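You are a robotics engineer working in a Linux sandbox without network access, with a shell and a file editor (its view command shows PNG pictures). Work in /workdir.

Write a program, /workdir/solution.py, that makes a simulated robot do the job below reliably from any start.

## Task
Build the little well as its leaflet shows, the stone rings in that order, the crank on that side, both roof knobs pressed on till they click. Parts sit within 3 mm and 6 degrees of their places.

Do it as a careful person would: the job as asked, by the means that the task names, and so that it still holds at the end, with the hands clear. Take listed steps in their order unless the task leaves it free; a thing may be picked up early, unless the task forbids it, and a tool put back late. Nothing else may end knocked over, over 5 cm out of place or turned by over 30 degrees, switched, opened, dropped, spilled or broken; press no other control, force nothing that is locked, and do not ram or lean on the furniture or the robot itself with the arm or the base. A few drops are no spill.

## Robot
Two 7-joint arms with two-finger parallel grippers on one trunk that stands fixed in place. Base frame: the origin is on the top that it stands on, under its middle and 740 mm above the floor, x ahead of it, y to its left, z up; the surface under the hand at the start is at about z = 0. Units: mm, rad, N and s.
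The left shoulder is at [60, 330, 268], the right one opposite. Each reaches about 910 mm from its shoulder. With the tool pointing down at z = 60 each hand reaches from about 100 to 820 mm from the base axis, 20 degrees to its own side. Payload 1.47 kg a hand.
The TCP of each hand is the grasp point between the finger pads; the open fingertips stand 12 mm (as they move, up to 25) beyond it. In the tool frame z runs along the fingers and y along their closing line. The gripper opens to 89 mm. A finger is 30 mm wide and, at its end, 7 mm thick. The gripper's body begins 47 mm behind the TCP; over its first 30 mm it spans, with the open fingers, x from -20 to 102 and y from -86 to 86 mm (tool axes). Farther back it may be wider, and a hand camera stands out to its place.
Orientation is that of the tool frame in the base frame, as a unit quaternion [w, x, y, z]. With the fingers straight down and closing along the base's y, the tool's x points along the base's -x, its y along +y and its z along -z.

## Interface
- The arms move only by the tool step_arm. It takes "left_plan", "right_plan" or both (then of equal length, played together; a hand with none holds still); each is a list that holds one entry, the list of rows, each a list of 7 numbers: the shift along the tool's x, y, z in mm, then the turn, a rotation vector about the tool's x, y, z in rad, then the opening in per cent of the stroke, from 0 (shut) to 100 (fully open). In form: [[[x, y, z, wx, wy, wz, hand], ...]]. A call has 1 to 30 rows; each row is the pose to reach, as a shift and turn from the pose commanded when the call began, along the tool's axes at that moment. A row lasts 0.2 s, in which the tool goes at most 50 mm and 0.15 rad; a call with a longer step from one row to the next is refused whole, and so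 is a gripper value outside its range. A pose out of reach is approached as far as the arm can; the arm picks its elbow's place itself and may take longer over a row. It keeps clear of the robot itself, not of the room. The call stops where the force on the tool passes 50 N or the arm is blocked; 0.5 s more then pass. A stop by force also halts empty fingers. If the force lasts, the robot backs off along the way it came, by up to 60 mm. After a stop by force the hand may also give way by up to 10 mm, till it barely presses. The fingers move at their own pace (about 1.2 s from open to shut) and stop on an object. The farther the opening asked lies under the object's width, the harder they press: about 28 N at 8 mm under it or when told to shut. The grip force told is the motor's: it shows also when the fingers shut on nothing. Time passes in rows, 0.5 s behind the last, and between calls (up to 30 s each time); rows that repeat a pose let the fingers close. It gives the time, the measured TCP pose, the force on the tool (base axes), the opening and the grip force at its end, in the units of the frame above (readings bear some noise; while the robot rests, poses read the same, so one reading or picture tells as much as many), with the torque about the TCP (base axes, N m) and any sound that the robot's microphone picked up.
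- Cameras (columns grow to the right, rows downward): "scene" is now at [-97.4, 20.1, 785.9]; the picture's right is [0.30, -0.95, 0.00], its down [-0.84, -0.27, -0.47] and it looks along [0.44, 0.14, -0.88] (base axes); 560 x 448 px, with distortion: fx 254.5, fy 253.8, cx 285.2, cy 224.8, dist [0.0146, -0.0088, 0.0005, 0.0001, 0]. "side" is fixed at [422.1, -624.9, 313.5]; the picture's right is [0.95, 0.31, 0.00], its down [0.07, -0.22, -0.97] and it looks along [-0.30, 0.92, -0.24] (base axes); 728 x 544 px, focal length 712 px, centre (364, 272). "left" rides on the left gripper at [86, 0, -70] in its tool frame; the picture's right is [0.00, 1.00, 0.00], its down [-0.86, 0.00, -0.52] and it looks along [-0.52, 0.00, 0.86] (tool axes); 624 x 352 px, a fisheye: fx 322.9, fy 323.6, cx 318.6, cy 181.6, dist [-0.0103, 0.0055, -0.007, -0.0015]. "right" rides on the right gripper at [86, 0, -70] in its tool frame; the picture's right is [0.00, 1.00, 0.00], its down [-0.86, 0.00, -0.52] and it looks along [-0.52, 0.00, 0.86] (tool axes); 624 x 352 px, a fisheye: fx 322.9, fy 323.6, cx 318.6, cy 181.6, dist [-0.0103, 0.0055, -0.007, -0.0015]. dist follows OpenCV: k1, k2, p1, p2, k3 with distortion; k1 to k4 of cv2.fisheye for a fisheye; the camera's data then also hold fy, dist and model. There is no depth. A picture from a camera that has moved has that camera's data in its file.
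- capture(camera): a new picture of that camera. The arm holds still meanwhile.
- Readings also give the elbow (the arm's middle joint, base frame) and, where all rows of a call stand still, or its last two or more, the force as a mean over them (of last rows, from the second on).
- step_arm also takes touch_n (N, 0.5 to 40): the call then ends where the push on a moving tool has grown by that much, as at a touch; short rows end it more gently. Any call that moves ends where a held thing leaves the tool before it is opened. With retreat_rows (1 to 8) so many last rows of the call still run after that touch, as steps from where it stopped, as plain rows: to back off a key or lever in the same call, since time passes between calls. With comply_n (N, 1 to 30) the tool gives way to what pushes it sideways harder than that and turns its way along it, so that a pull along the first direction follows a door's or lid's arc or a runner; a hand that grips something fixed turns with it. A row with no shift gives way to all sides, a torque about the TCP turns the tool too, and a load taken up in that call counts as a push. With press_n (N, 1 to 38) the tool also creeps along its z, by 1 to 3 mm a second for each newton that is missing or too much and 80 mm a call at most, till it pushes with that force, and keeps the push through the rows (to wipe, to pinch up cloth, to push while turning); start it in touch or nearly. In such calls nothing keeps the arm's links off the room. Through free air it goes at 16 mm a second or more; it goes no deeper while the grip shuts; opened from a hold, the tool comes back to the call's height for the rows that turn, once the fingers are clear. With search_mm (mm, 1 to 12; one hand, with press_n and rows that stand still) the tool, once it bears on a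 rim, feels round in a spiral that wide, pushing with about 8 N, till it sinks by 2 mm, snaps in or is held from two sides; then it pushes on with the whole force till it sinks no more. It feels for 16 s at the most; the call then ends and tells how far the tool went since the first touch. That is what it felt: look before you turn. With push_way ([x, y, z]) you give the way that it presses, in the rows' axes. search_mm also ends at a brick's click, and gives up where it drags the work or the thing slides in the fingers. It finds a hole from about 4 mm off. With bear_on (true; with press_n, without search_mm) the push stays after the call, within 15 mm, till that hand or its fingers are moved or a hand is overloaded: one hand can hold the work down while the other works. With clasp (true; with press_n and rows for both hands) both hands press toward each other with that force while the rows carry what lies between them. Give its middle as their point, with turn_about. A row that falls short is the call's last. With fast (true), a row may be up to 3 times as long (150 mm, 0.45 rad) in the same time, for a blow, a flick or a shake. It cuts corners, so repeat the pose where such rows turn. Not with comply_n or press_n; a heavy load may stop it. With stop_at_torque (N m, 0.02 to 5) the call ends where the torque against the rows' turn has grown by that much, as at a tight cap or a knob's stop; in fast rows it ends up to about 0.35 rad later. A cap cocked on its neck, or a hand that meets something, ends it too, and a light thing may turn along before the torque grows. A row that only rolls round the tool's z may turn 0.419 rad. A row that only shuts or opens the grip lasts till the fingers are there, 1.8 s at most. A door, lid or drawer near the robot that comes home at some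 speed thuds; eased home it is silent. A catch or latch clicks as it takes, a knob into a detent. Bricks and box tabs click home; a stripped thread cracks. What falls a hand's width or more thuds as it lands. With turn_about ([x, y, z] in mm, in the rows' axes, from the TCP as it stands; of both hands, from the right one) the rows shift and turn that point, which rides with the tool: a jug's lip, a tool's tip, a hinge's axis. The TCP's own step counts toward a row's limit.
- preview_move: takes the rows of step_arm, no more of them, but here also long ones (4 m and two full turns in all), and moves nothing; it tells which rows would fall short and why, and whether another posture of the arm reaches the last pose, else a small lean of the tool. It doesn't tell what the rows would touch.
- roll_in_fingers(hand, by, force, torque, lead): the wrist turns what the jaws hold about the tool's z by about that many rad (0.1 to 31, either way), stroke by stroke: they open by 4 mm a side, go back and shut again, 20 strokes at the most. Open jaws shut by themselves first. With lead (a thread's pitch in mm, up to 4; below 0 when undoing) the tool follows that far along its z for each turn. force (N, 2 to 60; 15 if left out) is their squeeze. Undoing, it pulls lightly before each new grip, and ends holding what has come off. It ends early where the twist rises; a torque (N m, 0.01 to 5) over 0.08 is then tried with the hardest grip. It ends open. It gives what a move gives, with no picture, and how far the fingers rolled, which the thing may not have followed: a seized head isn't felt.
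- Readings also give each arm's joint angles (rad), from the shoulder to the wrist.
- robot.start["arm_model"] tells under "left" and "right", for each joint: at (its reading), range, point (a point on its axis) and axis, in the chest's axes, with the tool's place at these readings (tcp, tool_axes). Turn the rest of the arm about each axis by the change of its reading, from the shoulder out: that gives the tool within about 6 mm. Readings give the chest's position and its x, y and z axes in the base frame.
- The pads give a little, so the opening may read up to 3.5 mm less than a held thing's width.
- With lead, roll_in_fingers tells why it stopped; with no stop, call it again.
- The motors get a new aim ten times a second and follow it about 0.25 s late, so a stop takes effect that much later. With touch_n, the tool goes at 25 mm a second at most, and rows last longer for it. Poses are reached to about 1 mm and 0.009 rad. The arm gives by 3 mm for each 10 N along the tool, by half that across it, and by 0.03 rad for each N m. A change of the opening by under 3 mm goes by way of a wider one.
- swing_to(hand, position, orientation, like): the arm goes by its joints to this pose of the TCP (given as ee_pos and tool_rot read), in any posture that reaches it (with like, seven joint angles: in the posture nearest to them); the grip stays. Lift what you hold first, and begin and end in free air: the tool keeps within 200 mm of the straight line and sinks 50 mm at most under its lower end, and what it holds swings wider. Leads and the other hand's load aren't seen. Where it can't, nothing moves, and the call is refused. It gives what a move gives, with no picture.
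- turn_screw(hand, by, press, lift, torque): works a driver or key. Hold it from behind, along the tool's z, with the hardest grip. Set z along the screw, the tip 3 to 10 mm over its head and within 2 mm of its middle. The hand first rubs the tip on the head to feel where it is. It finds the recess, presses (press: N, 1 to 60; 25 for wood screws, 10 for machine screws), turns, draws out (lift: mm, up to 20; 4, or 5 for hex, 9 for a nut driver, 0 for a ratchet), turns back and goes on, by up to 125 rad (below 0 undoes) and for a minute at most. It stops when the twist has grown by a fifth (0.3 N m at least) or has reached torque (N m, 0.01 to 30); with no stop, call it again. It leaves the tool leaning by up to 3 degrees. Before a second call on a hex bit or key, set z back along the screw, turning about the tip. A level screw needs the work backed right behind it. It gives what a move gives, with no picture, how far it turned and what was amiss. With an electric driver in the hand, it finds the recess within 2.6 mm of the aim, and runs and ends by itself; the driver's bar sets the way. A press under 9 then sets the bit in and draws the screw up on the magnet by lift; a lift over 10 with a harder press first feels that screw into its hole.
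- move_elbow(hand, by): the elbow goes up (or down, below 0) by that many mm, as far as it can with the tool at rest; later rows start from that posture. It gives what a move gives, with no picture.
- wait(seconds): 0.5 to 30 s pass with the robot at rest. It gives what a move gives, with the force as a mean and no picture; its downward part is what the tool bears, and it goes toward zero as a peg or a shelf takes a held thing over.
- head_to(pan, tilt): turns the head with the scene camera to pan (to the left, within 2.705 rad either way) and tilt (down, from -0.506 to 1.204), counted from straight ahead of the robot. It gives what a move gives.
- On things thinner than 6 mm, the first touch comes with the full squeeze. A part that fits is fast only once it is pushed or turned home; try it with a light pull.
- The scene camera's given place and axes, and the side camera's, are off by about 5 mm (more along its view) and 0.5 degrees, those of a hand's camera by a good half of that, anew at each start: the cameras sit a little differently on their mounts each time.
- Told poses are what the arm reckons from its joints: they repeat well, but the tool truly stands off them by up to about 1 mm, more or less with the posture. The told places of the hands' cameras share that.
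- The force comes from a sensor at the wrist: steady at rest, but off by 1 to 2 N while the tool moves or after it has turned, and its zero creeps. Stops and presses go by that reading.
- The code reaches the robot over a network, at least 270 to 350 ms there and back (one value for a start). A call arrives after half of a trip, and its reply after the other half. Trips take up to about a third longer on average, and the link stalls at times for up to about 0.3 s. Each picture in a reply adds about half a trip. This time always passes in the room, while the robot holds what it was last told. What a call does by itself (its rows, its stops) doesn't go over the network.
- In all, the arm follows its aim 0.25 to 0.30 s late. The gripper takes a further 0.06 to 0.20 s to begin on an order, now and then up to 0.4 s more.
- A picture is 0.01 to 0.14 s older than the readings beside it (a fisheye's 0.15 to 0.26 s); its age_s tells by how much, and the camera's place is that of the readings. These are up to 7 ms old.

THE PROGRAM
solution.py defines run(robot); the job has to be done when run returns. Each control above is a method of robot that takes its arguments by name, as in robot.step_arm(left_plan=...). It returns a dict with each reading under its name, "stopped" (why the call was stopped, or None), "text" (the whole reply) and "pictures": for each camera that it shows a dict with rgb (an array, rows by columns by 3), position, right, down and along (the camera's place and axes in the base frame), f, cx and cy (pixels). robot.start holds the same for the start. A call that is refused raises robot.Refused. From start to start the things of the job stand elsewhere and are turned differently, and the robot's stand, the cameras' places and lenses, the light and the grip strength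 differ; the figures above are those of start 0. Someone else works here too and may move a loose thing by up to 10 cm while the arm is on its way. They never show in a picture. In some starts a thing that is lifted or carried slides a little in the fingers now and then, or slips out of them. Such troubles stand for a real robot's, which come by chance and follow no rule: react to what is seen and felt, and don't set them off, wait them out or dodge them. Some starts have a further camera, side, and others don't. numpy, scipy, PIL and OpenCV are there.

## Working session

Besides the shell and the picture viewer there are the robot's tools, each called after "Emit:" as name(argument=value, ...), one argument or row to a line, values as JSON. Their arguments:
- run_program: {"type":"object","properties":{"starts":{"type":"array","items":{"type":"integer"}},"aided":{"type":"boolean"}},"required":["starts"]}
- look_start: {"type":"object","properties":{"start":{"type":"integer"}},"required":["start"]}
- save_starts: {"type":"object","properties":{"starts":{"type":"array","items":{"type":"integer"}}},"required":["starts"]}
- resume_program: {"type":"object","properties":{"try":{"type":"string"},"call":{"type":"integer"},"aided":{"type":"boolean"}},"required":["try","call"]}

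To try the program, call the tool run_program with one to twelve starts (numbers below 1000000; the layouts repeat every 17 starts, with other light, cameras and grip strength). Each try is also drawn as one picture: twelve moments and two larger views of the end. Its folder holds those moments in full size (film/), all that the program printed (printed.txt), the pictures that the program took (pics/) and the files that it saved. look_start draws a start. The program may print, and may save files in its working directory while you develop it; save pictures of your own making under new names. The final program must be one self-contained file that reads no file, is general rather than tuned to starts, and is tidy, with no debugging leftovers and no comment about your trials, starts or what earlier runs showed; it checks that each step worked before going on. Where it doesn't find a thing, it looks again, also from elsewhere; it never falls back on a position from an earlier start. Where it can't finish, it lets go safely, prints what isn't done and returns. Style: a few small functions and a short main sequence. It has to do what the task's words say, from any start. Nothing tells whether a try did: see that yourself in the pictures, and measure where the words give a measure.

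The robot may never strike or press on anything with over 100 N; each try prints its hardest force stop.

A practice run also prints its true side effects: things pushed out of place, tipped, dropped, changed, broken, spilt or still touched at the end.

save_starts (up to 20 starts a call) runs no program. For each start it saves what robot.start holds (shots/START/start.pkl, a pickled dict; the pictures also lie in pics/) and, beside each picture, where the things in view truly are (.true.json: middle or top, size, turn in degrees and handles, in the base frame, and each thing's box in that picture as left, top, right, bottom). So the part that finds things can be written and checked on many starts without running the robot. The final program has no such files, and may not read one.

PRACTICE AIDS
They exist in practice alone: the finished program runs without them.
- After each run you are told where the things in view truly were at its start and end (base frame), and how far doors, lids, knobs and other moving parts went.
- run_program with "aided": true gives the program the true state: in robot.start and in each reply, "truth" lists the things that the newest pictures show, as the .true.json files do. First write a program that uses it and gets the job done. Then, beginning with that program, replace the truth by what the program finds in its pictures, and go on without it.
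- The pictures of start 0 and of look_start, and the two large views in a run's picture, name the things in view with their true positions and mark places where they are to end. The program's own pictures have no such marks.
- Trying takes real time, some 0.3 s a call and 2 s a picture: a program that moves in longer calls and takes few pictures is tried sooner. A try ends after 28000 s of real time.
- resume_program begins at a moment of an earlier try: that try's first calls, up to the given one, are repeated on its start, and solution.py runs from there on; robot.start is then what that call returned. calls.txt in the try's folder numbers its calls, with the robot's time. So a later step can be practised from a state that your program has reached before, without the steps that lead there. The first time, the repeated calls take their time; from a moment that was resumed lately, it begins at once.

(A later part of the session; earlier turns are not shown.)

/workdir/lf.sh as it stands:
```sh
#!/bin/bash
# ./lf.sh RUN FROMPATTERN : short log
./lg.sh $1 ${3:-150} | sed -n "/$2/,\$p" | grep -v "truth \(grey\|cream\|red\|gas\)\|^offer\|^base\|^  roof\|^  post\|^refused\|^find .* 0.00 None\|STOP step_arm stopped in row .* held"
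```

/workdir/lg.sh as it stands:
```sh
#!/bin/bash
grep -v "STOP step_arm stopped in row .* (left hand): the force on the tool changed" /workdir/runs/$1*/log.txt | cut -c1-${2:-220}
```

Emit:
run_program(
  starts=[136,137,138,140,141,143,147,148,149,150,151,152],
  aided=true,
)

```text
start 136: the program ran to its end; ended at 793 s after 395 calls; force stops 0; side effects: none; picture: runs/027_start136/film.png
truly, at the start (base frame, mm): grey stone ring middle [373.0, -25.0, 6.0], turned 173.0 degrees; cream stone ring middle [77.0, 188.0, 6.0], turned -173.0 degrees; grey stone ring middle [67.0, 102.0, 6.0], turned -135.0 degrees; red stone ring middle [233.0, -111.0, 6.0], turned 172.0 degrees; well post middle [196.0, 310.0, 84.0], turned 178.0 degrees; well post middle [256.0, 308.0, 84.0], turned 178.0 degrees; windlass middle [357.0, 243.0, 6.0], turned -116.0 degrees; tie beam middle [433.0, 152.0, 5.0], turned 91.0 degrees; well roof middle [273.0, 395.0, 18.0], turned 168.0 degrees; toy pail middle [178.0, -6.0, 17.0], turned -168.0 degrees; roof knob middle [114.0, -41.0, 9.0], turned 174.0 degrees; roof knob middle [392.0, 130.0, 9.0], turned 166.0 degrees; burner cap middle [406.0, -235.0, 7.0], turned 90.0 degrees; well leaflet middle [574.0, 80.0, 133.0], turned -93.0 degrees; burner crown middle [406.0, -325.0, 11.0], turned -20.0 degrees; pan support middle [251.0, -275.0, 25.0], turned 92.0 degrees
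truly, at the end (base frame, mm): grey stone ring middle [244.0, 150.0, 20.0], turned -156.0 degrees; cream stone ring middle [243.0, 150.0, 32.0], turned -97.0 degrees; grey stone ring middle [245.0, 150.0, 44.0], turned 172.0 degrees; red stone ring middle [244.0, 150.0, 56.0], turned -128.0 degrees; well post middle [249.0, 202.0, 92.0], turned -90.0 degrees; well post middle [250.0, 98.0, 92.0], turned -90.0 degrees; windlass middle [249.0, 138.0, 94.0], turned -90.0 degrees; tie beam middle [257.0, 150.0, 131.0], turned 90.0 degrees; well roof middle [257.0, 150.0, 146.0], turned 90.0 degrees; toy pail middle [205.0, 194.0, 31.0], turned -90.0 degrees; roof knob middle [256.0, 98.0, 173.0], turned -21.0 degrees; roof knob middle [256.0, 202.0, 173.0], turned 77.0 degrees; gas ring middle [296.0, -490.0, 42.0], turned -90.0 degrees; burner crown middle [406.0, -325.0, 11.0], turned -20.0 degrees; pan support middle [251.0, -275.0, 25.0], turned 92.0 degrees; post block middle [226.0, 303.0, 12.0], turned 88.0 degrees
Trying anew: the grey ring isn't between the fingers

start 137: the program ran to its end; ended at 817 s after 410 calls; force stops 0; side effects: none; picture: runs/027_start137/film.png
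truly, at the start (base frame, mm): grey stone ring middle [268.0, 329.0, 6.0], turned 140.0 degrees; cream stone ring middle [81.0, 432.0, 6.0], turned -7.0 degrees; grey stone ring middle [398.0, 460.0, 6.0], turned -6.0 degrees; red stone ring middle [126.0, 646.0, 6.0], turned -107.0 degrees; well post middle [271.0, 723.0, 84.0], turned 176.0 degrees; well post middle [331.0, 719.0, 84.0], turned 176.0 degrees; windlass middle [429.0, 578.0, 6.0], turned -62.0 degrees; tie beam middle [257.0, 842.0, 5.0], turned 13.0 degrees; well roof middle [419.0, 812.0, 18.0], turned 8.0 degrees; toy pail middle [384.0, 322.0, 17.0], turned -105.0 degrees; roof knob middle [431.0, 704.0, 9.0], turned 125.0 degrees; roof knob middle [500.0, 475.0, 9.0], turned 139.0 degrees; gas ring middle [346.0, -40.0, 42.0], turned -90.0 degrees; burner crown middle [456.0, 125.0, 11.0], turned -20.0 degrees; gas ring leaflet middle [630.0, -40.0, 133.0], turned -90.0 degrees; pan support middle [301.0, 175.0, 25.0], turned 92.0 degrees
truly, at the end (base frame, mm): grey stone ring middle [294.0, 601.0, 44.0], turned -175.0 degrees; cream stone ring middle [294.0, 600.0, 32.0], turned -68.0 degrees; grey stone ring middle [295.0, 600.0, 20.0], turned -21.0 degrees; red stone ring middle [295.0, 600.0, 56.0], turned -136.0 degrees; well post middle [300.0, 549.0, 92.0], turned -90.0 degrees; well post middle [299.0, 652.0, 92.0], turned -90.0 degrees; windlass middle [299.0, 589.0, 94.0], turned -90.0 degrees; tie beam middle [307.0, 602.0, 131.0], turned -90.0 degrees; well roof middle [305.0, 601.0, 146.0], turned 90.0 degrees; toy pail middle [253.0, 646.0, 31.0], turned 90.0 degrees; roof knob middle [305.0, 652.0, 173.0], turned -131.0 degrees; roof knob middle [306.0, 549.0, 173.0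], turned -146.0 degrees; tall peg middle [370.0, -443.0, 62.0], turned 90.0 degrees; tall peg middle [282.0, -443.0, 62.0], turned 90.0 degrees; short peg middle [326.0, -443.0, 41.0], turned 90.0 degrees; short peg middle [414.0, -443.0, 41.0], turned 90.0 degrees
Trying anew: the red ring slipped out of the fingers
Trying anew: the knob isn't between the fingers
Trying anew: the knob doesn't sit right

start 138: the program ran to its end; ended at 925 s after 480 calls; force stops 0; side effects: none; picture: runs/027_start138/film.png
truly, at the start (base frame, mm): grey stone ring middle [376.0, 60.0, 6.0], turned -15.0 degrees; cream stone ring middle [170.0, 302.0, 6.0], turned -48.0 degrees; grey stone ring middle [413.0, -27.0, 6.0], turned 144.0 degrees; red stone ring middle [174.0, 96.0, 6.0], turned -31.0 degrees; well post middle [268.0, 327.0, 84.0], turned -171.0 degrees; well post middle [328.0, 336.0, 84.0], turned -171.0 degrees; windlass middle [442.0, 204.0, 6.0], turned -96.0 degrees; tie beam middle [451.0, 362.0, 5.0], turned -177.0 degrees; well roof middle [419.0, 452.0, 18.0], turned 14.0 degrees; toy pail middle [491.0, 49.0, 17.0], turned 3.0 degrees; roof knob middle [482.0, -22.0, 9.0], turned 129.0 degrees; roof knob middle [372.0, 194.0, 9.0], turned 6.0 degrees; burner cap middle [456.0, -185.0, 7.0], turned 90.0 degrees; post block middle [299.0, 325.0, 12.0], turned 99.0 degrees; well leaflet middle [630.0, 200.0, 133.0], turned -90.0 degrees; well base middle [286.0, 200.0, 30.0], turned -90.0 degrees
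truly, at the end (base frame, mm): grey stone ring middle [294.0, 200.0, 20.0], turned 1.0 degrees; cream stone ring middle [294.0, 200.0, 32.0], turned -63.0 degrees; grey stone ring middle [294.0, 200.0, 44.0], turned 160.0 degrees; red stone ring middle [295.0, 200.0, 56.0], turned -1.0 degrees; well post middle [300.0, 252.0, 92.0], turned -90.0 degrees; well post middle [300.0, 148.0, 92.0], turned -90.0 degrees; windlass middle [300.0, 188.0, 94.0], turned -90.0 degrees; tie beam middle [307.0, 199.0, 131.0], turned 90.0 degrees; well roof middle [307.0, 199.0, 146.0], turned -90.0 degrees; toy pail middle [254.0, 244.0, 31.0], turned 90.0 degrees; roof knob middle [306.0, 252.0, 173.0], turned -125.0 degrees; roof knob middle [306.0, 148.0, 173.0], turned -8.0 degrees; gas ring middle [346.0, -440.0, 42.0], turned -90.0 degrees; post block middle [299.0, 325.0, 12.0], turned 99.0 degrees; well base middle [286.0, 200.0, 30.0], turned -90.0 degrees; pan support middle [301.0, -225.0, 25.0], turned 92.0 degrees
Trying anew: the post didn't go in

start 140: the program ran to its end; ended at 1172 s after 577 calls; force stops 0; side effects: none; picture: runs/027_start140/film.png
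truly, at the start (base frame, mm): grey stone ring middle [260.0, 63.0, 6.0], turned -99.0 degrees; cream stone ring middle [136.0, 224.0, 6.0], turned 173.0 degrees; grey stone ring middle [458.0, -31.0, 6.0], turned 145.0 degrees; red stone ring middle [361.0, -31.0, 6.0], turned 111.0 degrees; well post middle [181.0, 345.0, 84.0], turned 164.0 degrees; well post middle [239.0, 328.0, 84.0], turned 164.0 degrees; windlass middle [434.0, 108.0, 6.0], turned -103.0 degrees; tie beam middle [425.0, 290.0, 5.0], turned 11.0 degrees; well roof middle [413.0, 441.0, 18.0], turned 149.0 degrees; toy pail middle [141.0, -9.0, 17.0], turned 71.0 degrees; roof knob middle [463.0, -113.0, 9.0], turned -179.0 degrees; roof knob middle [166.0, 78.0, 9.0], turned -96.0 degrees; well leaflet middle [618.0, 203.0, 133.0], turned -92.0 degrees; burner cap middle [456.0, -185.0, 7.0], turned 90.0 degrees; burner crown middle [456.0, -275.0, 11.0], turned -20.0 degrees; well base middle [286.0, 200.0, 30.0], turned -90.0 degrees
truly, at the end (base frame, mm): grey stone ring middle [294.0, 200.0, 20.0], turned -54.0 degrees; cream stone ring middle [295.0, 200.0, 32.0], turned -128.0 degrees; grey stone ring middle [294.0, 200.0, 44.0], turned 160.0 degrees; red stone ring middle [294.0, 200.0, 56.0], turned 136.0 degrees; well post middle [299.0, 252.0, 92.0], turned -90.0 degrees; well post middle [300.0, 148.0, 92.0], turned -90.0 degrees; windlass middle [300.0, 190.0, 94.0], turned -90.0 degrees; tie beam middle [307.0, 199.0, 131.0], turned -90.0 degrees; well roof middle [307.0, 200.0, 146.0], turned 90.0 degrees; toy pail middle [254.0, 245.0, 31.0], turned 90.0 degrees; roof knob middle [306.0, 148.0, 173.0], turned 58.0 degrees; roof knob middle [306.0, 252.0, 173.0],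 turned -155.0 degrees; gas ring middle [346.0, -440.0, 42.0], turned -90.0 degrees; well base middle [286.0, 200.0, 30.0], turned -90.0 degrees; post block middle [209.0, 330.0, 12.0], turned 74.0 degrees; pan support middle [301.0, -225.0, 25.0], turned 92.0 degrees
Trying anew: the grey ring isn't between the fingers
Trying anew: the red ring slipped out of the fingers
Trying anew: the knob has turned in the fingers
Trying anew: the knob slipped out of the fingers

start 141: the program ran to its end; ended at 737 s after 379 calls; force stops 0; side effects: none; picture: runs/027_start141/film.png
truly, at the start (base frame, mm): grey stone ring middle [491.0, -50.0, 6.0], turned 48.0 degrees; cream stone ring middle [161.0, 348.0, 6.0], turned 8.0 degrees; grey stone ring middle [423.0, 337.0, 6.0], turned 42.0 degrees; red stone ring middle [187.0, 40.0, 6.0], turned -28.0 degrees; well post middle [271.0, 352.0, 84.0], turned -171.0 degrees; well post middle [331.0, 361.0, 84.0], turned -171.0 degrees; windlass middle [437.0, 114.0, 6.0], turned -90.0 degrees; tie beam middle [380.0, 218.0, 5.0], turned 87.0 degrees; well roof middle [371.0, 461.0, 18.0], turned -29.0 degrees; toy pail middle [290.0, 56.0, 17.0], turned -83.0 degrees; roof knob middle [330.0, 63.0, 9.0], turned 178.0 degrees; roof knob middle [344.0, 10.0, 9.0], turned 54.0 degrees; well leaflet middle [592.0, 288.0, 133.0], turned -86.0 degrees; post block middle [302.0, 350.0, 12.0], turned 99.0 degrees; burner cap middle [456.0, -185.0, 7.0], turned 90.0 degrees; pan support middle [301.0, -225.0, 25.0], turned 92.0 degrees
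truly, at the end (base frame, mm): grey stone ring middle [295.0, 200.0, 20.0], turned 63.0 degrees; cream stone ring middle [294.0, 200.0, 32.0], turned 23.0 degrees; grey stone ring middle [294.0, 200.0, 44.0], turned 12.0 degrees; red stone ring middle [294.0, 200.0, 56.0], turned 2.0 degrees; well post middle [300.0, 148.0, 92.0], turned -90.0 degrees; well post middle [300.0, 252.0, 92.0], turned -90.0 degrees; windlass middle [300.0, 188.0, 94.0], turned -90.0 degrees; tie beam middle [307.0, 200.0, 131.0], turned 90.0 degrees; well roof middle [306.0, 200.0, 146.0], turned -90.0 degrees; toy pail middle [255.0, 244.0, 31.0], turned 90.0 degrees; roof knob middle [306.0, 148.0, 173.0], turned -137.0 degrees; roof knob middle [306.0, 252.0, 173.0], turned -6.0 degrees; gas ring middle [346.0, -440.0, 42.0], turned -90.0 degrees; post block middle [302.0, 350.0, 12.0], turned 99.0 degrees; well base middle [286.0, 200.0, 30.0], turned -90.0 degrees; pan support middle [301.0, -225.0, 25.0], turned 92.0 degrees

start 143: the program ran to its end; ended at 840 s after 413 calls; force stops 0; side effects: none; picture: runs/027_start143/film.png
truly, at the start (base frame, mm): grey stone ring middle [290.0, -53.0, 6.0], turned 5.0 degrees; cream stone ring middle [97.0, 123.0, 6.0], turned -33.0 degrees; grey stone ring middle [338.0, 138.0, 6.0], turned -91.0 degrees; red stone ring middle [120.0, -113.0, 6.0], turned 173.0 degrees; well post middle [177.0, 277.0, 84.0], turned -179.0 degrees; well post middle [237.0, 278.0, 84.0], turned -179.0 degrees; windlass middle [397.0, 144.0, 6.0], turned -90.0 degrees; tie beam middle [447.0, 160.0, 5.0], turned 88.0 degrees; well roof middle [267.0, 383.0, 18.0], turned 20.0 degrees; toy pail middle [436.0, -53.0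, 17.0], turned 63.0 degrees; roof knob middle [338.0, 31.0, 9.0], turned -166.0 degrees; roof knob middle [378.0, -16.0, 9.0], turned 145.0 degrees; burner cap middle [406.0, -235.0, 7.0], turned 90.0 degrees; burner crown middle [406.0, -325.0, 11.0], turned -20.0 degrees; well leaflet middle [580.0, 150.0, 133.0], turned -90.0 degrees; pan support middle [251.0, -275.0, 25.0], turned 92.0 degrees
truly, at the end (base frame, mm): grey stone ring middle [245.0, 149.0, 20.0], turned 34.0 degrees; cream stone ring middle [245.0, 151.0, 32.0], turned -31.0 degrees; grey stone ring middle [245.0, 149.0, 44.0], turned 30.0 degrees; red stone ring middle [245.0, 150.0, 56.0], turned -127.0 degrees; well post middle [250.0, 202.0, 92.0], turned -90.0 degrees; well post middle [250.0, 98.0, 92.0], turned -90.0 degrees; windlass middle [250.0, 139.0, 94.0], turned -90.0 degrees; tie beam middle [257.0, 150.0, 131.0], turned 90.0 degrees; well roof middle [257.0, 149.0, 146.0], turned -90.0 degrees; toy pail middle [205.0, 195.0, 31.0], turned -90.0 degrees; roof knob middle [256.0, 98.0, 173.0], turned 135.0 degrees; roof knob middle [256.0, 202.0, 173.0], turned -110.0 degrees; gas ring middle [296.0, -490.0, 42.0], turned -90.0 degrees; burner crown middle [406.0, -325.0, 11.0], turned -20.0 degrees; pan support middle [251.0, -275.0, 25.0], turned 92.0 degrees; post block middle [207.0, 271.0, 12.0], turned 91.0 degrees
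Trying anew: the knob slipped out of the fingers

start 147: the program ran to its end; ended at 246 s after 76 calls; force stops 0; side effects: none; picture: runs/027_start147/film.png
truly, at the start (base frame, mm): grey stone ring middle [359.0, -66.0, 6.0], turned -22.0 degrees; cream stone ring middle [160.0, 195.0, 6.0], turned -56.0 degrees; grey stone ring middle [335.0, 54.0, 6.0], turned 84.0 degrees; red stone ring middle [38.0, 93.0, 6.0], turned -11.0 degrees; well post middle [237.0, 330.0, 84.0], turned -176.0 degrees; well post middle [297.0, 334.0, 84.0], turned -176.0 degrees; windlass middle [432.0, 212.0, 6.0], turned -60.0 degrees; tie beam middle [436.0, 310.0, 5.0], turned 176.0 degrees; well roof middle [222.0, 428.0, 18.0], turned -17.0 degrees; toy pail middle [242.0, 15.0, 17.0], turned -59.0 degrees; roof knob middle [191.0, 98.0, 9.0], turned 128.0 degrees; roof knob middle [401.0, 18.0, 9.0], turned -67.0 degrees; burner cap middle [456.0, -185.0, 7.0], turned 90.0 degrees; well leaflet middle [638.0, 188.0, 133.0], turned -89.0 degrees; post block middle [267.0, 326.0, 12.0], turned 94.0 degrees; burner crown middle [456.0, -275.0, 11.0], turned -20.0 degrees
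truly, at the end (base frame, mm): grey stone ring middle [359.0, -66.0, 6.0], turned -22.0 degrees; cream stone ring middle [160.0, 195.0, 6.0], turned -56.0 degrees; grey stone ring middle [335.0, 54.0, 6.0], turned 84.0 degrees; red stone ring middle [38.0, 93.0, 6.0], turned -11.0 degrees; well post middle [237.0, 330.0, 84.0], turned -176.0 degrees; well post middle [297.0, 334.0, 84.0], turned -176.0 degrees; windlass middle [432.0, 212.0, 6.0], turned -60.0 degrees; tie beam middle [436.0, 310.0, 5.0], turned 176.0 degrees; well roof middle [222.0, 428.0, 18.0], turned -17.0 degrees; toy pail middle [242.0, 15.0, 17.0], turned -59.0 degrees; roof knob middle [191.0, 98.0, 9.0], turned 128.0 degrees; roof knob middle [401.0, 18.0, 9.0], turned -67.0 degrees; gas ring middle [346.0, -440.0, 42.0], turned -90.0 degrees; post block middle [267.0, 326.0, 12.0], turned 94.0 degrees; well base middle [286.0, 200.0, 30.0], turned -90.0 degrees; pan support middle [301.0, -225.0, 25.0], turned 92.0 degrees
Not done: a move fell short; left to fit: all

start 148: the program ran to its end; ended at 1228 s after 655 calls; force stops 0; side effects: none; picture: runs/027_start148/film.png
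truly, at the start (base frame, mm): grey stone ring middle [386.0, 43.0, 6.0], turned -53.0 degrees; cream stone ring middle [241.0, 3.0, 6.0], turned -90.0 degrees; grey stone ring middle [158.0, 335.0, 6.0], turned 80.0 degrees; red stone ring middle [387.0, 198.0, 6.0], turned -83.0 degrees; well post middle [248.0, 379.0, 84.0], turned -167.0 degrees; well post middle [307.0, 393.0, 84.0], turned -167.0 degrees; windlass middle [471.0, 116.0, 6.0], turned -90.0 degrees; tie beam middle [408.0, 318.0, 5.0], turned 134.0 degrees; well roof middle [423.0, 457.0, 18.0], turned -10.0 degrees; toy pail middle [335.0, -80.0, 17.0], turned -26.0 degrees; roof knob middle [222.0, 56.0, 9.0], turned 98.0 degrees; roof knob middle [182.0, -47.0, 9.0], turned 48.0 degrees; burner cap middle [456.0, -185.0, 7.0], turned 90.0 degrees; post block middle [279.0, 380.0, 12.0], turned 103.0 degrees; burner crown middle [456.0, -275.0, 11.0], turned -20.0 degrees; pan support middle [301.0, -225.0, 25.0], turned 92.0 degrees
truly, at the end (base frame, mm): grey stone ring middle [294.0, 200.0, 20.0], turned -38.0 degrees; cream stone ring middle [295.0, 200.0, 32.0], turned -15.0 degrees; grey stone ring middle [295.0, 201.0, 44.0], turned -87.0 degrees; red stone ring middle [294.0, 200.0, 56.0], turned -83.0 degrees; well post middle [300.0, 148.0, 92.0], turned -90.0 degrees; well post middle [300.0, 252.0, 92.0], turned -90.0 degrees; windlass middle [300.0, 189.0, 94.0], turned -90.0 degrees; tie beam middle [307.0, 201.0, 131.0], turned 90.0 degrees; well roof middle [307.0, 200.0, 146.0], turned 90.0 degrees; toy pail middle [254.0, 245.0, 31.0], turned 90.0 degrees; roof knob middle [306.0, 252.0, 173.0], turned 22.0 degrees; roof knob middle [306.0, 148.0, 173.0], turned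 78.0 degrees; gas ring middle [346.0, -440.0, 42.0], turned -90.0 degrees; well base middle [286.0, 200.0, 30.0], turned -90.0 degrees; post block middle [279.0, 380.0, 12.0], turned 103.0 degrees; pan support middle [301.0, -225.0, 25.0], turned 92.0 degrees
Trying anew: the grey ring isn't between the fingers
Trying anew: the post didn't go in
Trying anew: the roof didn't go in
Trying anew: the knob has turned in the fingers

start 149: the program ran to its end; ended at 804 s after 394 calls; force stops 0; side effects: none; picture: runs/027_start149/film.png
truly, at the start (base frame, mm): grey stone ring middle [268.0, -70.0, 6.0], turned -19.0 degrees; cream stone ring middle [98.0, 155.0, 6.0], turned -177.0 degrees; grey stone ring middle [164.0, 367.0, 6.0], turned 66.0 degrees; red stone ring middle [339.0, 42.0, 6.0], turned 70.0 degrees; well post middle [237.0, 334.0, 84.0], turned 178.0 degrees; well post middle [297.0, 332.0, 84.0], turned 178.0 degrees; windlass middle [445.0, 132.0, 6.0], turned -89.0 degrees; tie beam middle [498.0, 326.0, 5.0], turned -81.0 degrees; well roof middle [352.0, 444.0, 18.0], turned 120.0 degrees; toy pail middle [385.0, 133.0, 17.0], turned -86.0 degrees; roof knob middle [379.0, 287.0, 9.0], turned 117.0 degrees; roof knob middle [480.0, -81.0, 9.0], turned -99.0 degrees; well base middle [286.0, 200.0, 30.0], turned -90.0 degrees; post block middle [267.0, 327.0, 12.0], turned 88.0 degrees; burner cap middle [456.0, -185.0, 7.0], turned 90.0 degrees; pan support middle [301.0, -225.0, 25.0], turned 92.0 degrees
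truly, at the end (base frame, mm): grey stone ring middle [294.0, 200.0, 20.0], turned 11.0 degrees; cream stone ring middle [294.0, 200.0, 32.0], turned -148.0 degrees; grey stone ring middle [294.0, 199.0, 44.0], turned 81.0 degrees; red stone ring middle [294.0, 200.0, 56.0], turned 85.0 degrees; well post middle [300.0, 148.0, 92.0], turned -90.0 degrees; well post middle [300.0, 252.0, 92.0], turned -90.0 degrees; windlass middle [300.0, 189.0, 94.0], turned -90.0 degrees; tie beam middle [307.0, 201.0, 131.0], turned -90.0 degrees; well roof middle [306.0, 199.0, 146.0], turned 90.0 degrees; toy pail middle [254.0, 244.0, 31.0], turned -90.0 degrees; roof knob middle [306.0, 148.0, 173.0], turned 87.0 degrees; roof knob middle [306.0, 252.0, 173.0], turned -69.0 degrees; gas ring middle [346.0, -440.0, 42.0], turned -90.0 degrees; post block middle [267.0, 327.0, 12.0], turned 88.0 degrees; well base middle [286.0, 200.0, 30.0], turned -90.0 degrees; pan support middle [301.0, -225.0, 25.0], turned 92.0 degrees
Trying anew: the cream ring isn't between the fingers

start 150: the program ran to its end; ended at 917 s after 432 calls; force stops 0; side effects: none; picture: runs/027_start150/film.png
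truly, at the start (base frame, mm): grey stone ring middle [465.0, 32.0, 6.0], turned -82.0 degrees; cream stone ring middle [137.0, 255.0, 6.0], turned -91.0 degrees; grey stone ring middle [130.0, 29.0, 6.0], turned -55.0 degrees; red stone ring middle [244.0, 93.0, 6.0], turned -176.0 degrees; well post middle [207.0, 385.0, 84.0], turned -149.0 degrees; well post middle [259.0, 416.0, 84.0], turned -149.0 degrees; windlass middle [466.0, 278.0, 6.0], turned -85.0 degrees; tie beam middle [480.0, 494.0, 5.0], turned 73.0 degrees; well roof middle [378.0, 485.0, 18.0], turned -100.0 degrees; toy pail middle [406.0, 90.0, 17.0], turned 100.0 degrees; roof knob middle [278.0, -7.0, 9.0], turned 48.0 degrees; roof knob middle [410.0, 194.0, 9.0], turned 89.0 degrees; burner cap middle [456.0, -135.0, 7.0], turned 90.0 degrees; well leaflet middle [631.0, 231.0, 133.0], turned -91.0 degrees; burner crown middle [456.0, -225.0, 11.0], turned -20.0 degrees; pan support middle [301.0, -175.0, 25.0], turned 92.0 degrees
truly, at the end (base frame, mm): grey stone ring middle [295.0, 250.0, 20.0], turned -79.0 degrees; cream stone ring middle [294.0, 250.0, 32.0], turned -31.0 degrees; grey stone ring middle [295.0, 249.0, 44.0], turned 5.0 degrees; red stone ring middle [295.0, 250.0, 56.0], turned -147.0 degrees; well post middle [300.0, 302.0, 92.0], turned -90.0 degrees; well post middle [300.0, 198.0, 92.0], turned -90.0 degrees; windlass middle [300.0, 239.0, 94.0], turned -90.0 degrees; tie beam middle [307.0, 249.0, 131.0], turned 90.0 degrees; well roof middle [306.0, 250.0, 146.0], turned -90.0 degrees; toy pail middle [255.0, 294.0, 31.0], turned 90.0 degrees; roof knob middle [306.0, 302.0, 173.0], turned -178.0 degrees; roof knob middle [306.0, 198.0, 173.0],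 turned 102.0 degrees; gas ring middle [346.0, -390.0, 42.0], turned -90.0 degrees; well base middle [286.0, 250.0, 30.0], turned -90.0 degrees; post block middle [236.0, 395.0, 12.0], turned 121.0 degrees; burner crown middle [456.0, -225.0, 11.0], turned -20.0 degrees
Trying anew: the grey ring slipped out of the fingers
Trying anew: the knob isn't between the fingers

start 151: the program ran to its end; ended at 11 s after 3 calls; force stops 0; side effects: none; picture: runs/027_start151/film.png
truly, at the start (base frame, mm): grey stone ring middle [270.0, -13.0, 6.0], turned -82.0 degrees; cream stone ring middle [343.0, 54.0, 6.0], turned -93.0 degrees; grey stone ring middle [127.0, 45.0, 6.0], turned -46.0 degrees; red stone ring middle [139.0, 147.0, 6.0], turned -90.0 degrees; well post middle [274.0, 363.0, 84.0], turned -172.0 degrees; well post middle [333.0, 372.0, 84.0], turned -172.0 degrees; windlass middle [411.0, 226.0, 6.0], turned -118.0 degrees; tie beam middle [491.0, 205.0, 5.0], turned 90.0 degrees; well roof middle [511.0, 467.0, 18.0], turned 20.0 degrees; toy pail middle [282.0, 79.0, 17.0], turned -19.0 degrees; roof knob middle [163.0, 320.0, 9.0], turned 5.0 degrees; roof knob middle [138.0, -18.0, 9.0], turned -150.0 degrees; well leaflet middle [622.0, 172.0, 133.0], turned -91.0 degrees; post block middle [305.0, 361.0, 12.0], turned 98.0 degrees; burner cap middle [456.0, -185.0, 7.0], turned 90.0 degrees; well base middle [286.0, 200.0, 30.0], turned -90.0 degrees
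truly, at the end (base frame, mm): grey stone ring middle [270.0, -13.0, 6.0], turned -82.0 degrees; cream stone ring middle [343.0, 54.0, 6.0], turned -93.0 degrees; grey stone ring middle [127.0, 45.0, 6.0], turned -46.0 degrees; red stone ring middle [139.0, 147.0, 6.0], turned -90.0 degrees; well post middle [274.0, 363.0, 84.0], turned -172.0 degrees; well post middle [333.0, 372.0, 84.0], turned -172.0 degrees; windlass middle [411.0, 226.0, 6.0], turned -118.0 degrees; tie beam middle [491.0, 205.0, 5.0], turned 90.0 degrees; well roof middle [511.0, 467.0, 18.0], turned 20.0 degrees; toy pail middle [282.0, 79.0, 17.0], turned -19.0 degrees; roof knob middle [163.0, 320.0, 9.0], turned 5.0 degrees; roof knob middle [138.0, -18.0, 9.0], turned -150.0 degrees; gas ring middle [346.0, -440.0, 42.0], turned -90.0 degrees; post block middle [305.0, 361.0, 12.0], turned 98.0 degrees; well base middle [286.0, 200.0, 30.0], turned -90.0 degrees; pan support middle [301.0, -225.0, 25.0], turned 92.0 degrees
Not done: a swing went astray: stopped (left hand): the arm was blocked (forearm on something outside); the commanded pose is now the measured one; left to fit: all

start 152: the program ran to its end; ended at 753 s after 393 calls; force stops 0; side effects: none; picture: runs/027_start152/film.png
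truly, at the start (base frame, mm): grey stone ring middle [115.0, -79.0, 6.0], turned 16.0 degrees; cream stone ring middle [223.0, -10.0, 6.0], turned 158.0 degrees; grey stone ring middle [434.0, -11.0, 6.0], turned 148.0 degrees; red stone ring middle [115.0, 154.0, 6.0], turned 77.0 degrees; well post middle [245.0, 320.0, 84.0], turned 148.0 degrees; well post middle [295.0, 288.0, 84.0], turned 148.0 degrees; windlass middle [372.0, 189.0, 6.0], turned -86.0 degrees; tie beam middle [453.0, 159.0, 5.0], turned 88.0 degrees; well roof middle [396.0, 353.0, 18.0], turned -87.0 degrees; toy pail middle [482.0, -118.0, 17.0], turned 69.0 degrees; roof knob middle [319.0, -13.0, 9.0], turned -67.0 degrees; roof knob middle [323.0, 178.0, 9.0], turned 128.0 degrees; burner cap middle [406.0, -235.0, 7.0], turned 90.0 degrees; well leaflet middle [586.0, 155.0, 133.0], turned -91.0 degrees; burner crown middle [406.0, -325.0, 11.0], turned -20.0 degrees; post block middle [267.0, 298.0, 12.0], turned 58.0 degrees
truly, at the end (base frame, mm): grey stone ring middle [245.0, 149.0, 44.0], turned 77.0 degrees; cream stone ring middle [245.0, 149.0, 32.0], turned -170.0 degrees; grey stone ring middle [246.0, 149.0, 20.0], turned 60.0 degrees; red stone ring middle [245.0, 149.0, 56.0], turned 48.0 degrees; well post middle [250.0, 202.0, 92.0], turned -90.0 degrees; well post middle [250.0, 98.0, 92.0], turned -90.0 degrees; windlass middle [250.0, 139.0, 94.0], turned -90.0 degrees; tie beam middle [257.0, 150.0, 131.0], turned 90.0 degrees; well roof middle [256.0, 150.0, 146.0], turned -89.0 degrees; toy pail middle [204.0, 194.0, 31.0], turned -91.0 degrees; roof knob middle [256.0, 202.0, 173.0], turned -127.0 degrees; roof knob middle [256.0, 98.0, 173.0], turned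 129.0 degrees; gas ring middle [296.0, -490.0, 42.0], turned -90.0 degrees; post block middle [266.0, 299.0, 12.0], turned 58.0 degrees; burner crown middle [406.0, -325.0, 11.0], turned -20.0 degrees; pan support middle [251.0, -275.0, 25.0], turned 92.0 degrees
```

```bash
cd /workdir; ./lg.sh 027_start151 220; cat runs/027_start151/calls.txt; echo; ./lg.sh 027_start147 200 | tail -42; grep -c . runs/027_start147/calls.txt
```

```text
  TEXT the left forearm leant on something, up to 58 N
  STOP swing_to stopped (left hand): the arm was blocked (forearm on something outside); the commanded pose is now the measured one opening 88.80
FAILED a swing went astray: stopped (left hand): the arm was blocked (forearm on something outside); the commanded pose is now the measured one
END 11.20 0.73
1 2.8 s swing_to
2 8.1 s swing_to
3 11.2 s swing_to

find roof [True] 0 0.34 [224.13 428.31   0.     0.     0.   163.23]
find beam [True] 0 0.42 [437.98 310.14   0.     0.     0.   175.69]
find windlass [True] 0 0.26 [422.89 218.87   0.     0.     0.   -60.66]
find red ring [True] 0 0.43 [39.64 94.    0.    0.    0.    0.  ]
find cream ring [True] 0 0.40 [161.09 195.28   0.     0.     0.     0.  ]
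find grey ring [True] 0 0.47 [360.17 -66.46   0.     0.     0.     0.  ]
find grey ring [True] 0 0.43 [336.52  53.63   0.     0.     0.     0.  ]
find knob [True] 0 0.47 [192.65  96.94   0.     0.     0.     0.  ]
find knob [True] 0 0.43 [402.62  16.91   0.     0.     0.     0.  ]
hunch pail 0 0.19 [241.8   15.39   0.     0.     0.   111.37]
above 0.22 [242.14  15.28   0.     0.     0.    44.82]
find pail [True] 0 0.22 [242.14  15.28   0.     0.     0.    44.82]
find pail [True] 1 0.09 [ 77.52 521.04   0.     0.     0.   115.28]
find pail [True] 2 0.09 [154.02 396.99   0.     0.     0.    49.1 ]
hunch pail 3 0.12 [155.32 413.03   0.     0.     0.   170.37]
above 0.14 [268.62 381.65   0.     0.     0.    11.15]
find pail [True] 3 0.14 [268.62 381.65   0.     0.     0.    11.15]
find pail [True] 4 0.08 [311.07 228.48   0.     0.     0.   177.12]
find pail [True] 5 0.11 [267.79 388.87   0.     0.     0.    46.96]
find pail [True] 6 0.12 [340.55  45.98   0.     0.     0.    91.99]
hunch pail 7 0.12 [ 223.04 -174.87    0.      0.      0.    174.92]
above 0.10 [ 227.46 -221.29    0.      0.      0.     26.78]
find pail [True] 7 0.10 [ 227.46 -221.29    0.      0.      0.     26.78]
hunch pail 0 0.18 [244.55  17.8    0.     0.     0.    51.52]
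above 0.19 [242.8   15.04   0.     0.     0.    35.72]
find pail [True] 0 0.19 [242.8   15.04   0.     0.     0.    35.72]
find pail [True] 1 0.12 [163.55 407.4    0.     0.     0.   171.23]
find pail [True] 2 0.09 [161.31 415.31   0.     0.     0.    44.04]
find pail [True] 3 0.10 [296.41 537.49   0.     0.     0.    79.63]
find pail [True] 4 0.11 [153.68 393.95   0.     0.     0.   177.12]
hunch pail 5 0.12 [184.72 472.95   0.     0.     0.   175.31]
above 0.12 [285.93 440.78   0.     0.     0.    38.07]
find pail [True] 5 0.12 [285.93 440.78   0.     0.     0.    38.07]
hunch pail 6 0.15 [372.26 -60.3    0.     0.     0.   106.65]
above 0.12 [ 441.15 -194.01    0.      0.      0.     52.99]
find pail [True] 6 0.12 [ 441.15 -194.01    0.      0.      0.     52.99]
hunch pail 7 0.16 [ -70.18 -182.75    0.      0.      0.     85.71]
refused the robot refused a move: it found no way there; nothing moved [ 1.28 -0.11  0.3   2.44  1.15  0.57 -1.37] [  -6.65 -151.29  187.97] [51.99 49.47]
refused the robot refused a move: it found no way there; nothing moved [ 1.28 -0.11  0.3   2.44  1.15  0.57 -1.37] [  -6.65 -151.29  187.97] [106.61  49.47]
refused the robot refused a move: it found no way there; nothing moved [ 1.28 -0.11  0.3   2.44  1.15  0.57 -1.37] [  -6.65 -151.29  187.97] [81.19 49.47]
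FAILED a move fell short
END 245.60 105.22
73
```

```bash
cd /workdir; ./lf.sh 027_start137 "STEP 11" 150 | head -40; echo =====; ./lf.sh 027_start148 "STEP 9" 150 | sed -n '1,/STEP 10/p' | grep -v truth-mine | head -50
```

```text
== STEP 11 knob clock 691.40 cpu 156.16 call 352
hold knob cost 6.70 ready True lean 8.00 [-0.99  0.57 29.83]
look knob 0.48 [0.53 0.15 0.  ] other 0.48 [498.32 475.07   0.     0.     0.     0.  ]
between 0.29 of 0.56 1.00 [-0.02 -0.43 -0.01] hold [-2.09  7.82 29.95]
TROUBLE the knob isn't between the fingers 706.90 [497.6 475.6  30. ]
hunch knob 0 0.48 [498.35 475.06   0.     0.     0.     0.  ]
above 0.58 [498.45 475.03   0.     0.     0.     0.  ]
examined 4 views [(np.float64(0.52), 0), (np.float64(0.52), 0), (np.float64(0.51), 0), (np.float64(0.22), 116), (np.float64(0.22), 116), (np.float64(0
find knob [True] 0 0.52 [498.51 474.98   0.     0.     0.     0.  ]
    truth roof knob [305. 652. 173.] -130.00 0
    truth roof knob [500. 475.   9.] 139.00 0
hold knob cost 5.25 ready True lean 8.00 [ 0.3  -1.1  29.83]
look knob 0.51 [-0.22  0.05  0.  ] other 0.51 [498.29 475.02   0.     0.     0.     0.  ]
between 0.40 of 0.59 1.00 [ 0.35  0.22 -0.  ] hold [   7.33    5.62 -104.81]
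shut 14.90 spin -0.00
    truth-mine in tool [0.33 0.01 0.02] yaw  tilt 0
    truth-mine in tool [0.14 0.95 0.29] yaw  tilt 0
hold firm 0.59 [-1.39  1.02 -0.11] slid 0.60 [-1.94  0.54 -0.17] 
hold firm 0.47 [ 0.32  0.37 -0.1 ] slid 0.47 [-0.05  0.43 -0.5 ] 
  TEXT heard: snap
insert [0. 0.] short 1.19 of 7 foot [0.45 0.72]
check 0.56 2.00 [2.85 2.13 1.04 0.55 0.94 0.  ]
TROUBLE the knob doesn't sit right 783.90 [306.9 549.1 218. ]
hunch knob 1 0.54 [303.96 548.74 164.43  -0.41   0.92 -90.21]
above 0.59 [303.67 548.78 164.01   1.03   0.58  75.1 ]
examined 4 views [(np.float64(0.57), 2), (np.float64(0.0), 116), (np.float64(0.0), 115), (np.float64(0.0), 113), (np.float64(0.0), 111), (np.float64(0
find knob [True] 1 0.57 [303.92 548.49 164.34  -0.51   2.85  75.06]
    truth roof knob [305. 652. 173.] -131.00 0
    truth roof knob [306. 549. 173.] -146.00 0
check 0.62 3.41 [0.68 0.24 0.71 0.59 1.93 0.  ]
END 816.80 197.29
=====
== STEP 9 roof clock 835.10 cpu 180.58 call 426
hold roof cost 4.73 ready True lean 0.00 [ 0.   -0.   53.47]
look roof 0.43 [ 0.29  0.49 -0.21] other 0.44 [423.93 455.39   0.     0.     0.   170.27]
between 0.41 of 0.58 0.84 [-0.62 -1.13  0.02] hold [-0.    0.    9.73]
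shut 14.00 spin 0.00
hold firm 0.53 [0.32 0.06 0.19] slid 0.55 [0.25 1.01 0.11] 
hold firm 0.58 [ 0.15  0.37 -0.12] slid 0.57 [ 0.18 -0.2  -0.11] 
insert [0. 0.] short 35.05 of 35 foot [-2.58 -3.29]
hold firm 0.60 [-0.37  0.02 -0.23] slid 0.60 [-0.36 -0.38 -0.21] 
insert [0. 0.] short 34.72 of 35 foot [-3.24 -3.46]
hold firm 0.61 [-0.23  0.32  0.17] slid 0.61 [-0.25  0.22  0.17] 
insert [0.9 0. ] short 34.55 of 35 foot [-3.47 -2.05]
hold firm 0.61 [ 0.16 -0.38  0.19] slid 0.61 [0.15 0.15 0.2 ] 
insert [-0.9  0. ] short 35.25 of 35 foot [-2.6  -3.43]
hold firm 0.60 [-0.13  0.27 -0.05] slid 0.60 [-0.14 -0.11 -0.05] 
insert [0.  0.9] short 34.13 of 35 foot [-3.97 -3.35]
hold firm 0.61 [ 0.17 -0.11  0.57] slid 0.61 [ 0.19 -0.33  0.6 ] 
insert [ 0.  -0.9] short 34.77 of 35 foot [-2.84 -2.65]
hold firm 0.60 [ 0.62 -0.3   0.04] slid 0.60 [ 0.63 -0.12  0.05] 
insert [1.8 0. ] short 35.04 of 35 foot [-3.03 -3.08]
hold firm 0.59 [-0.34  0.33  0.43] slid 0.59 [-0.33 -0.18  0.44] 
insert [-1.8  0. ] short 35.68 of 35 foot [-2.81 -3.15]
hold firm 0.58 [-0.11 -0.05 -0.06] slid 0.58 [-0.12  0.08 -0.05] 
insert [0.9 0.9] short 34.72 of 35 foot [-3.98 -2.85]
hold firm 0.61 [ 0.35 -0.28  0.47] slid 0.61 [0.35 0.05 0.48] 
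insert [-0.9 -0.9] short 35.48 of 35 foot [-2.81 -3.48]
hold firm 0.59 [-0.34  0.59 -0.02] slid 0.59 [-0.33 -0.32 -0.03] 
insert [ 0.9 -0.9] short 34.01 of 35 foot [-2.18 -2.5 ]
hold firm 0.60 [ 0.04 -0.36  0.48] slid 0.60 [0.03 0.31 0.47] 
insert [-0.9  0.9] short 35.48 of 35 foot [-2.53 -3.98]
hold firm 0.57 [ 0.03 -0.11 -0.11] slid 0.57 [ 0.04 -0.13 -0.12] 
TROUBLE the roof didn't go in 955.10 [304.2 194.7 229.6]
hold firm 0.57 [-0.1   0.01 -0.01] slid 0.57 [-0.1  -0.01 -0.  ] 
set down roof [346.97 -40.73  -0.98] tilt 0.00 18.03
hold roof cost 0.65 ready True lean 0.00 [ 0.   -0.   53.47]
look roof 0.52 [-0.73 -0.71  0.1 ] other 0.47 [364.63 -11.51   0.     0.     0.    60.04]
between 0.53 of 0.57 0.84 [-0.22  0.15 -0.  ] hold [  0.   -0.  119.9]
shut 14.00 spin -0.00
hold firm 0.52 [ 2.7  -0.36  0.39] slid 0.56 [ 2.98 -0.69  0.14] 
hold firm 0.58 [ 0.3   0.47 -0.44] slid 0.58 [ 0.31 -0.17 -0.44] 
insert [0. 0.] short 0.14 of 35 foot [ 1.12 -0.44]
check 0.49 1.65 [ 0.23  1.5   0.87 -0.08 -0.02  0.18]
== STEP 10 knob clock 1030.40 cpu 208.58 call 555
```

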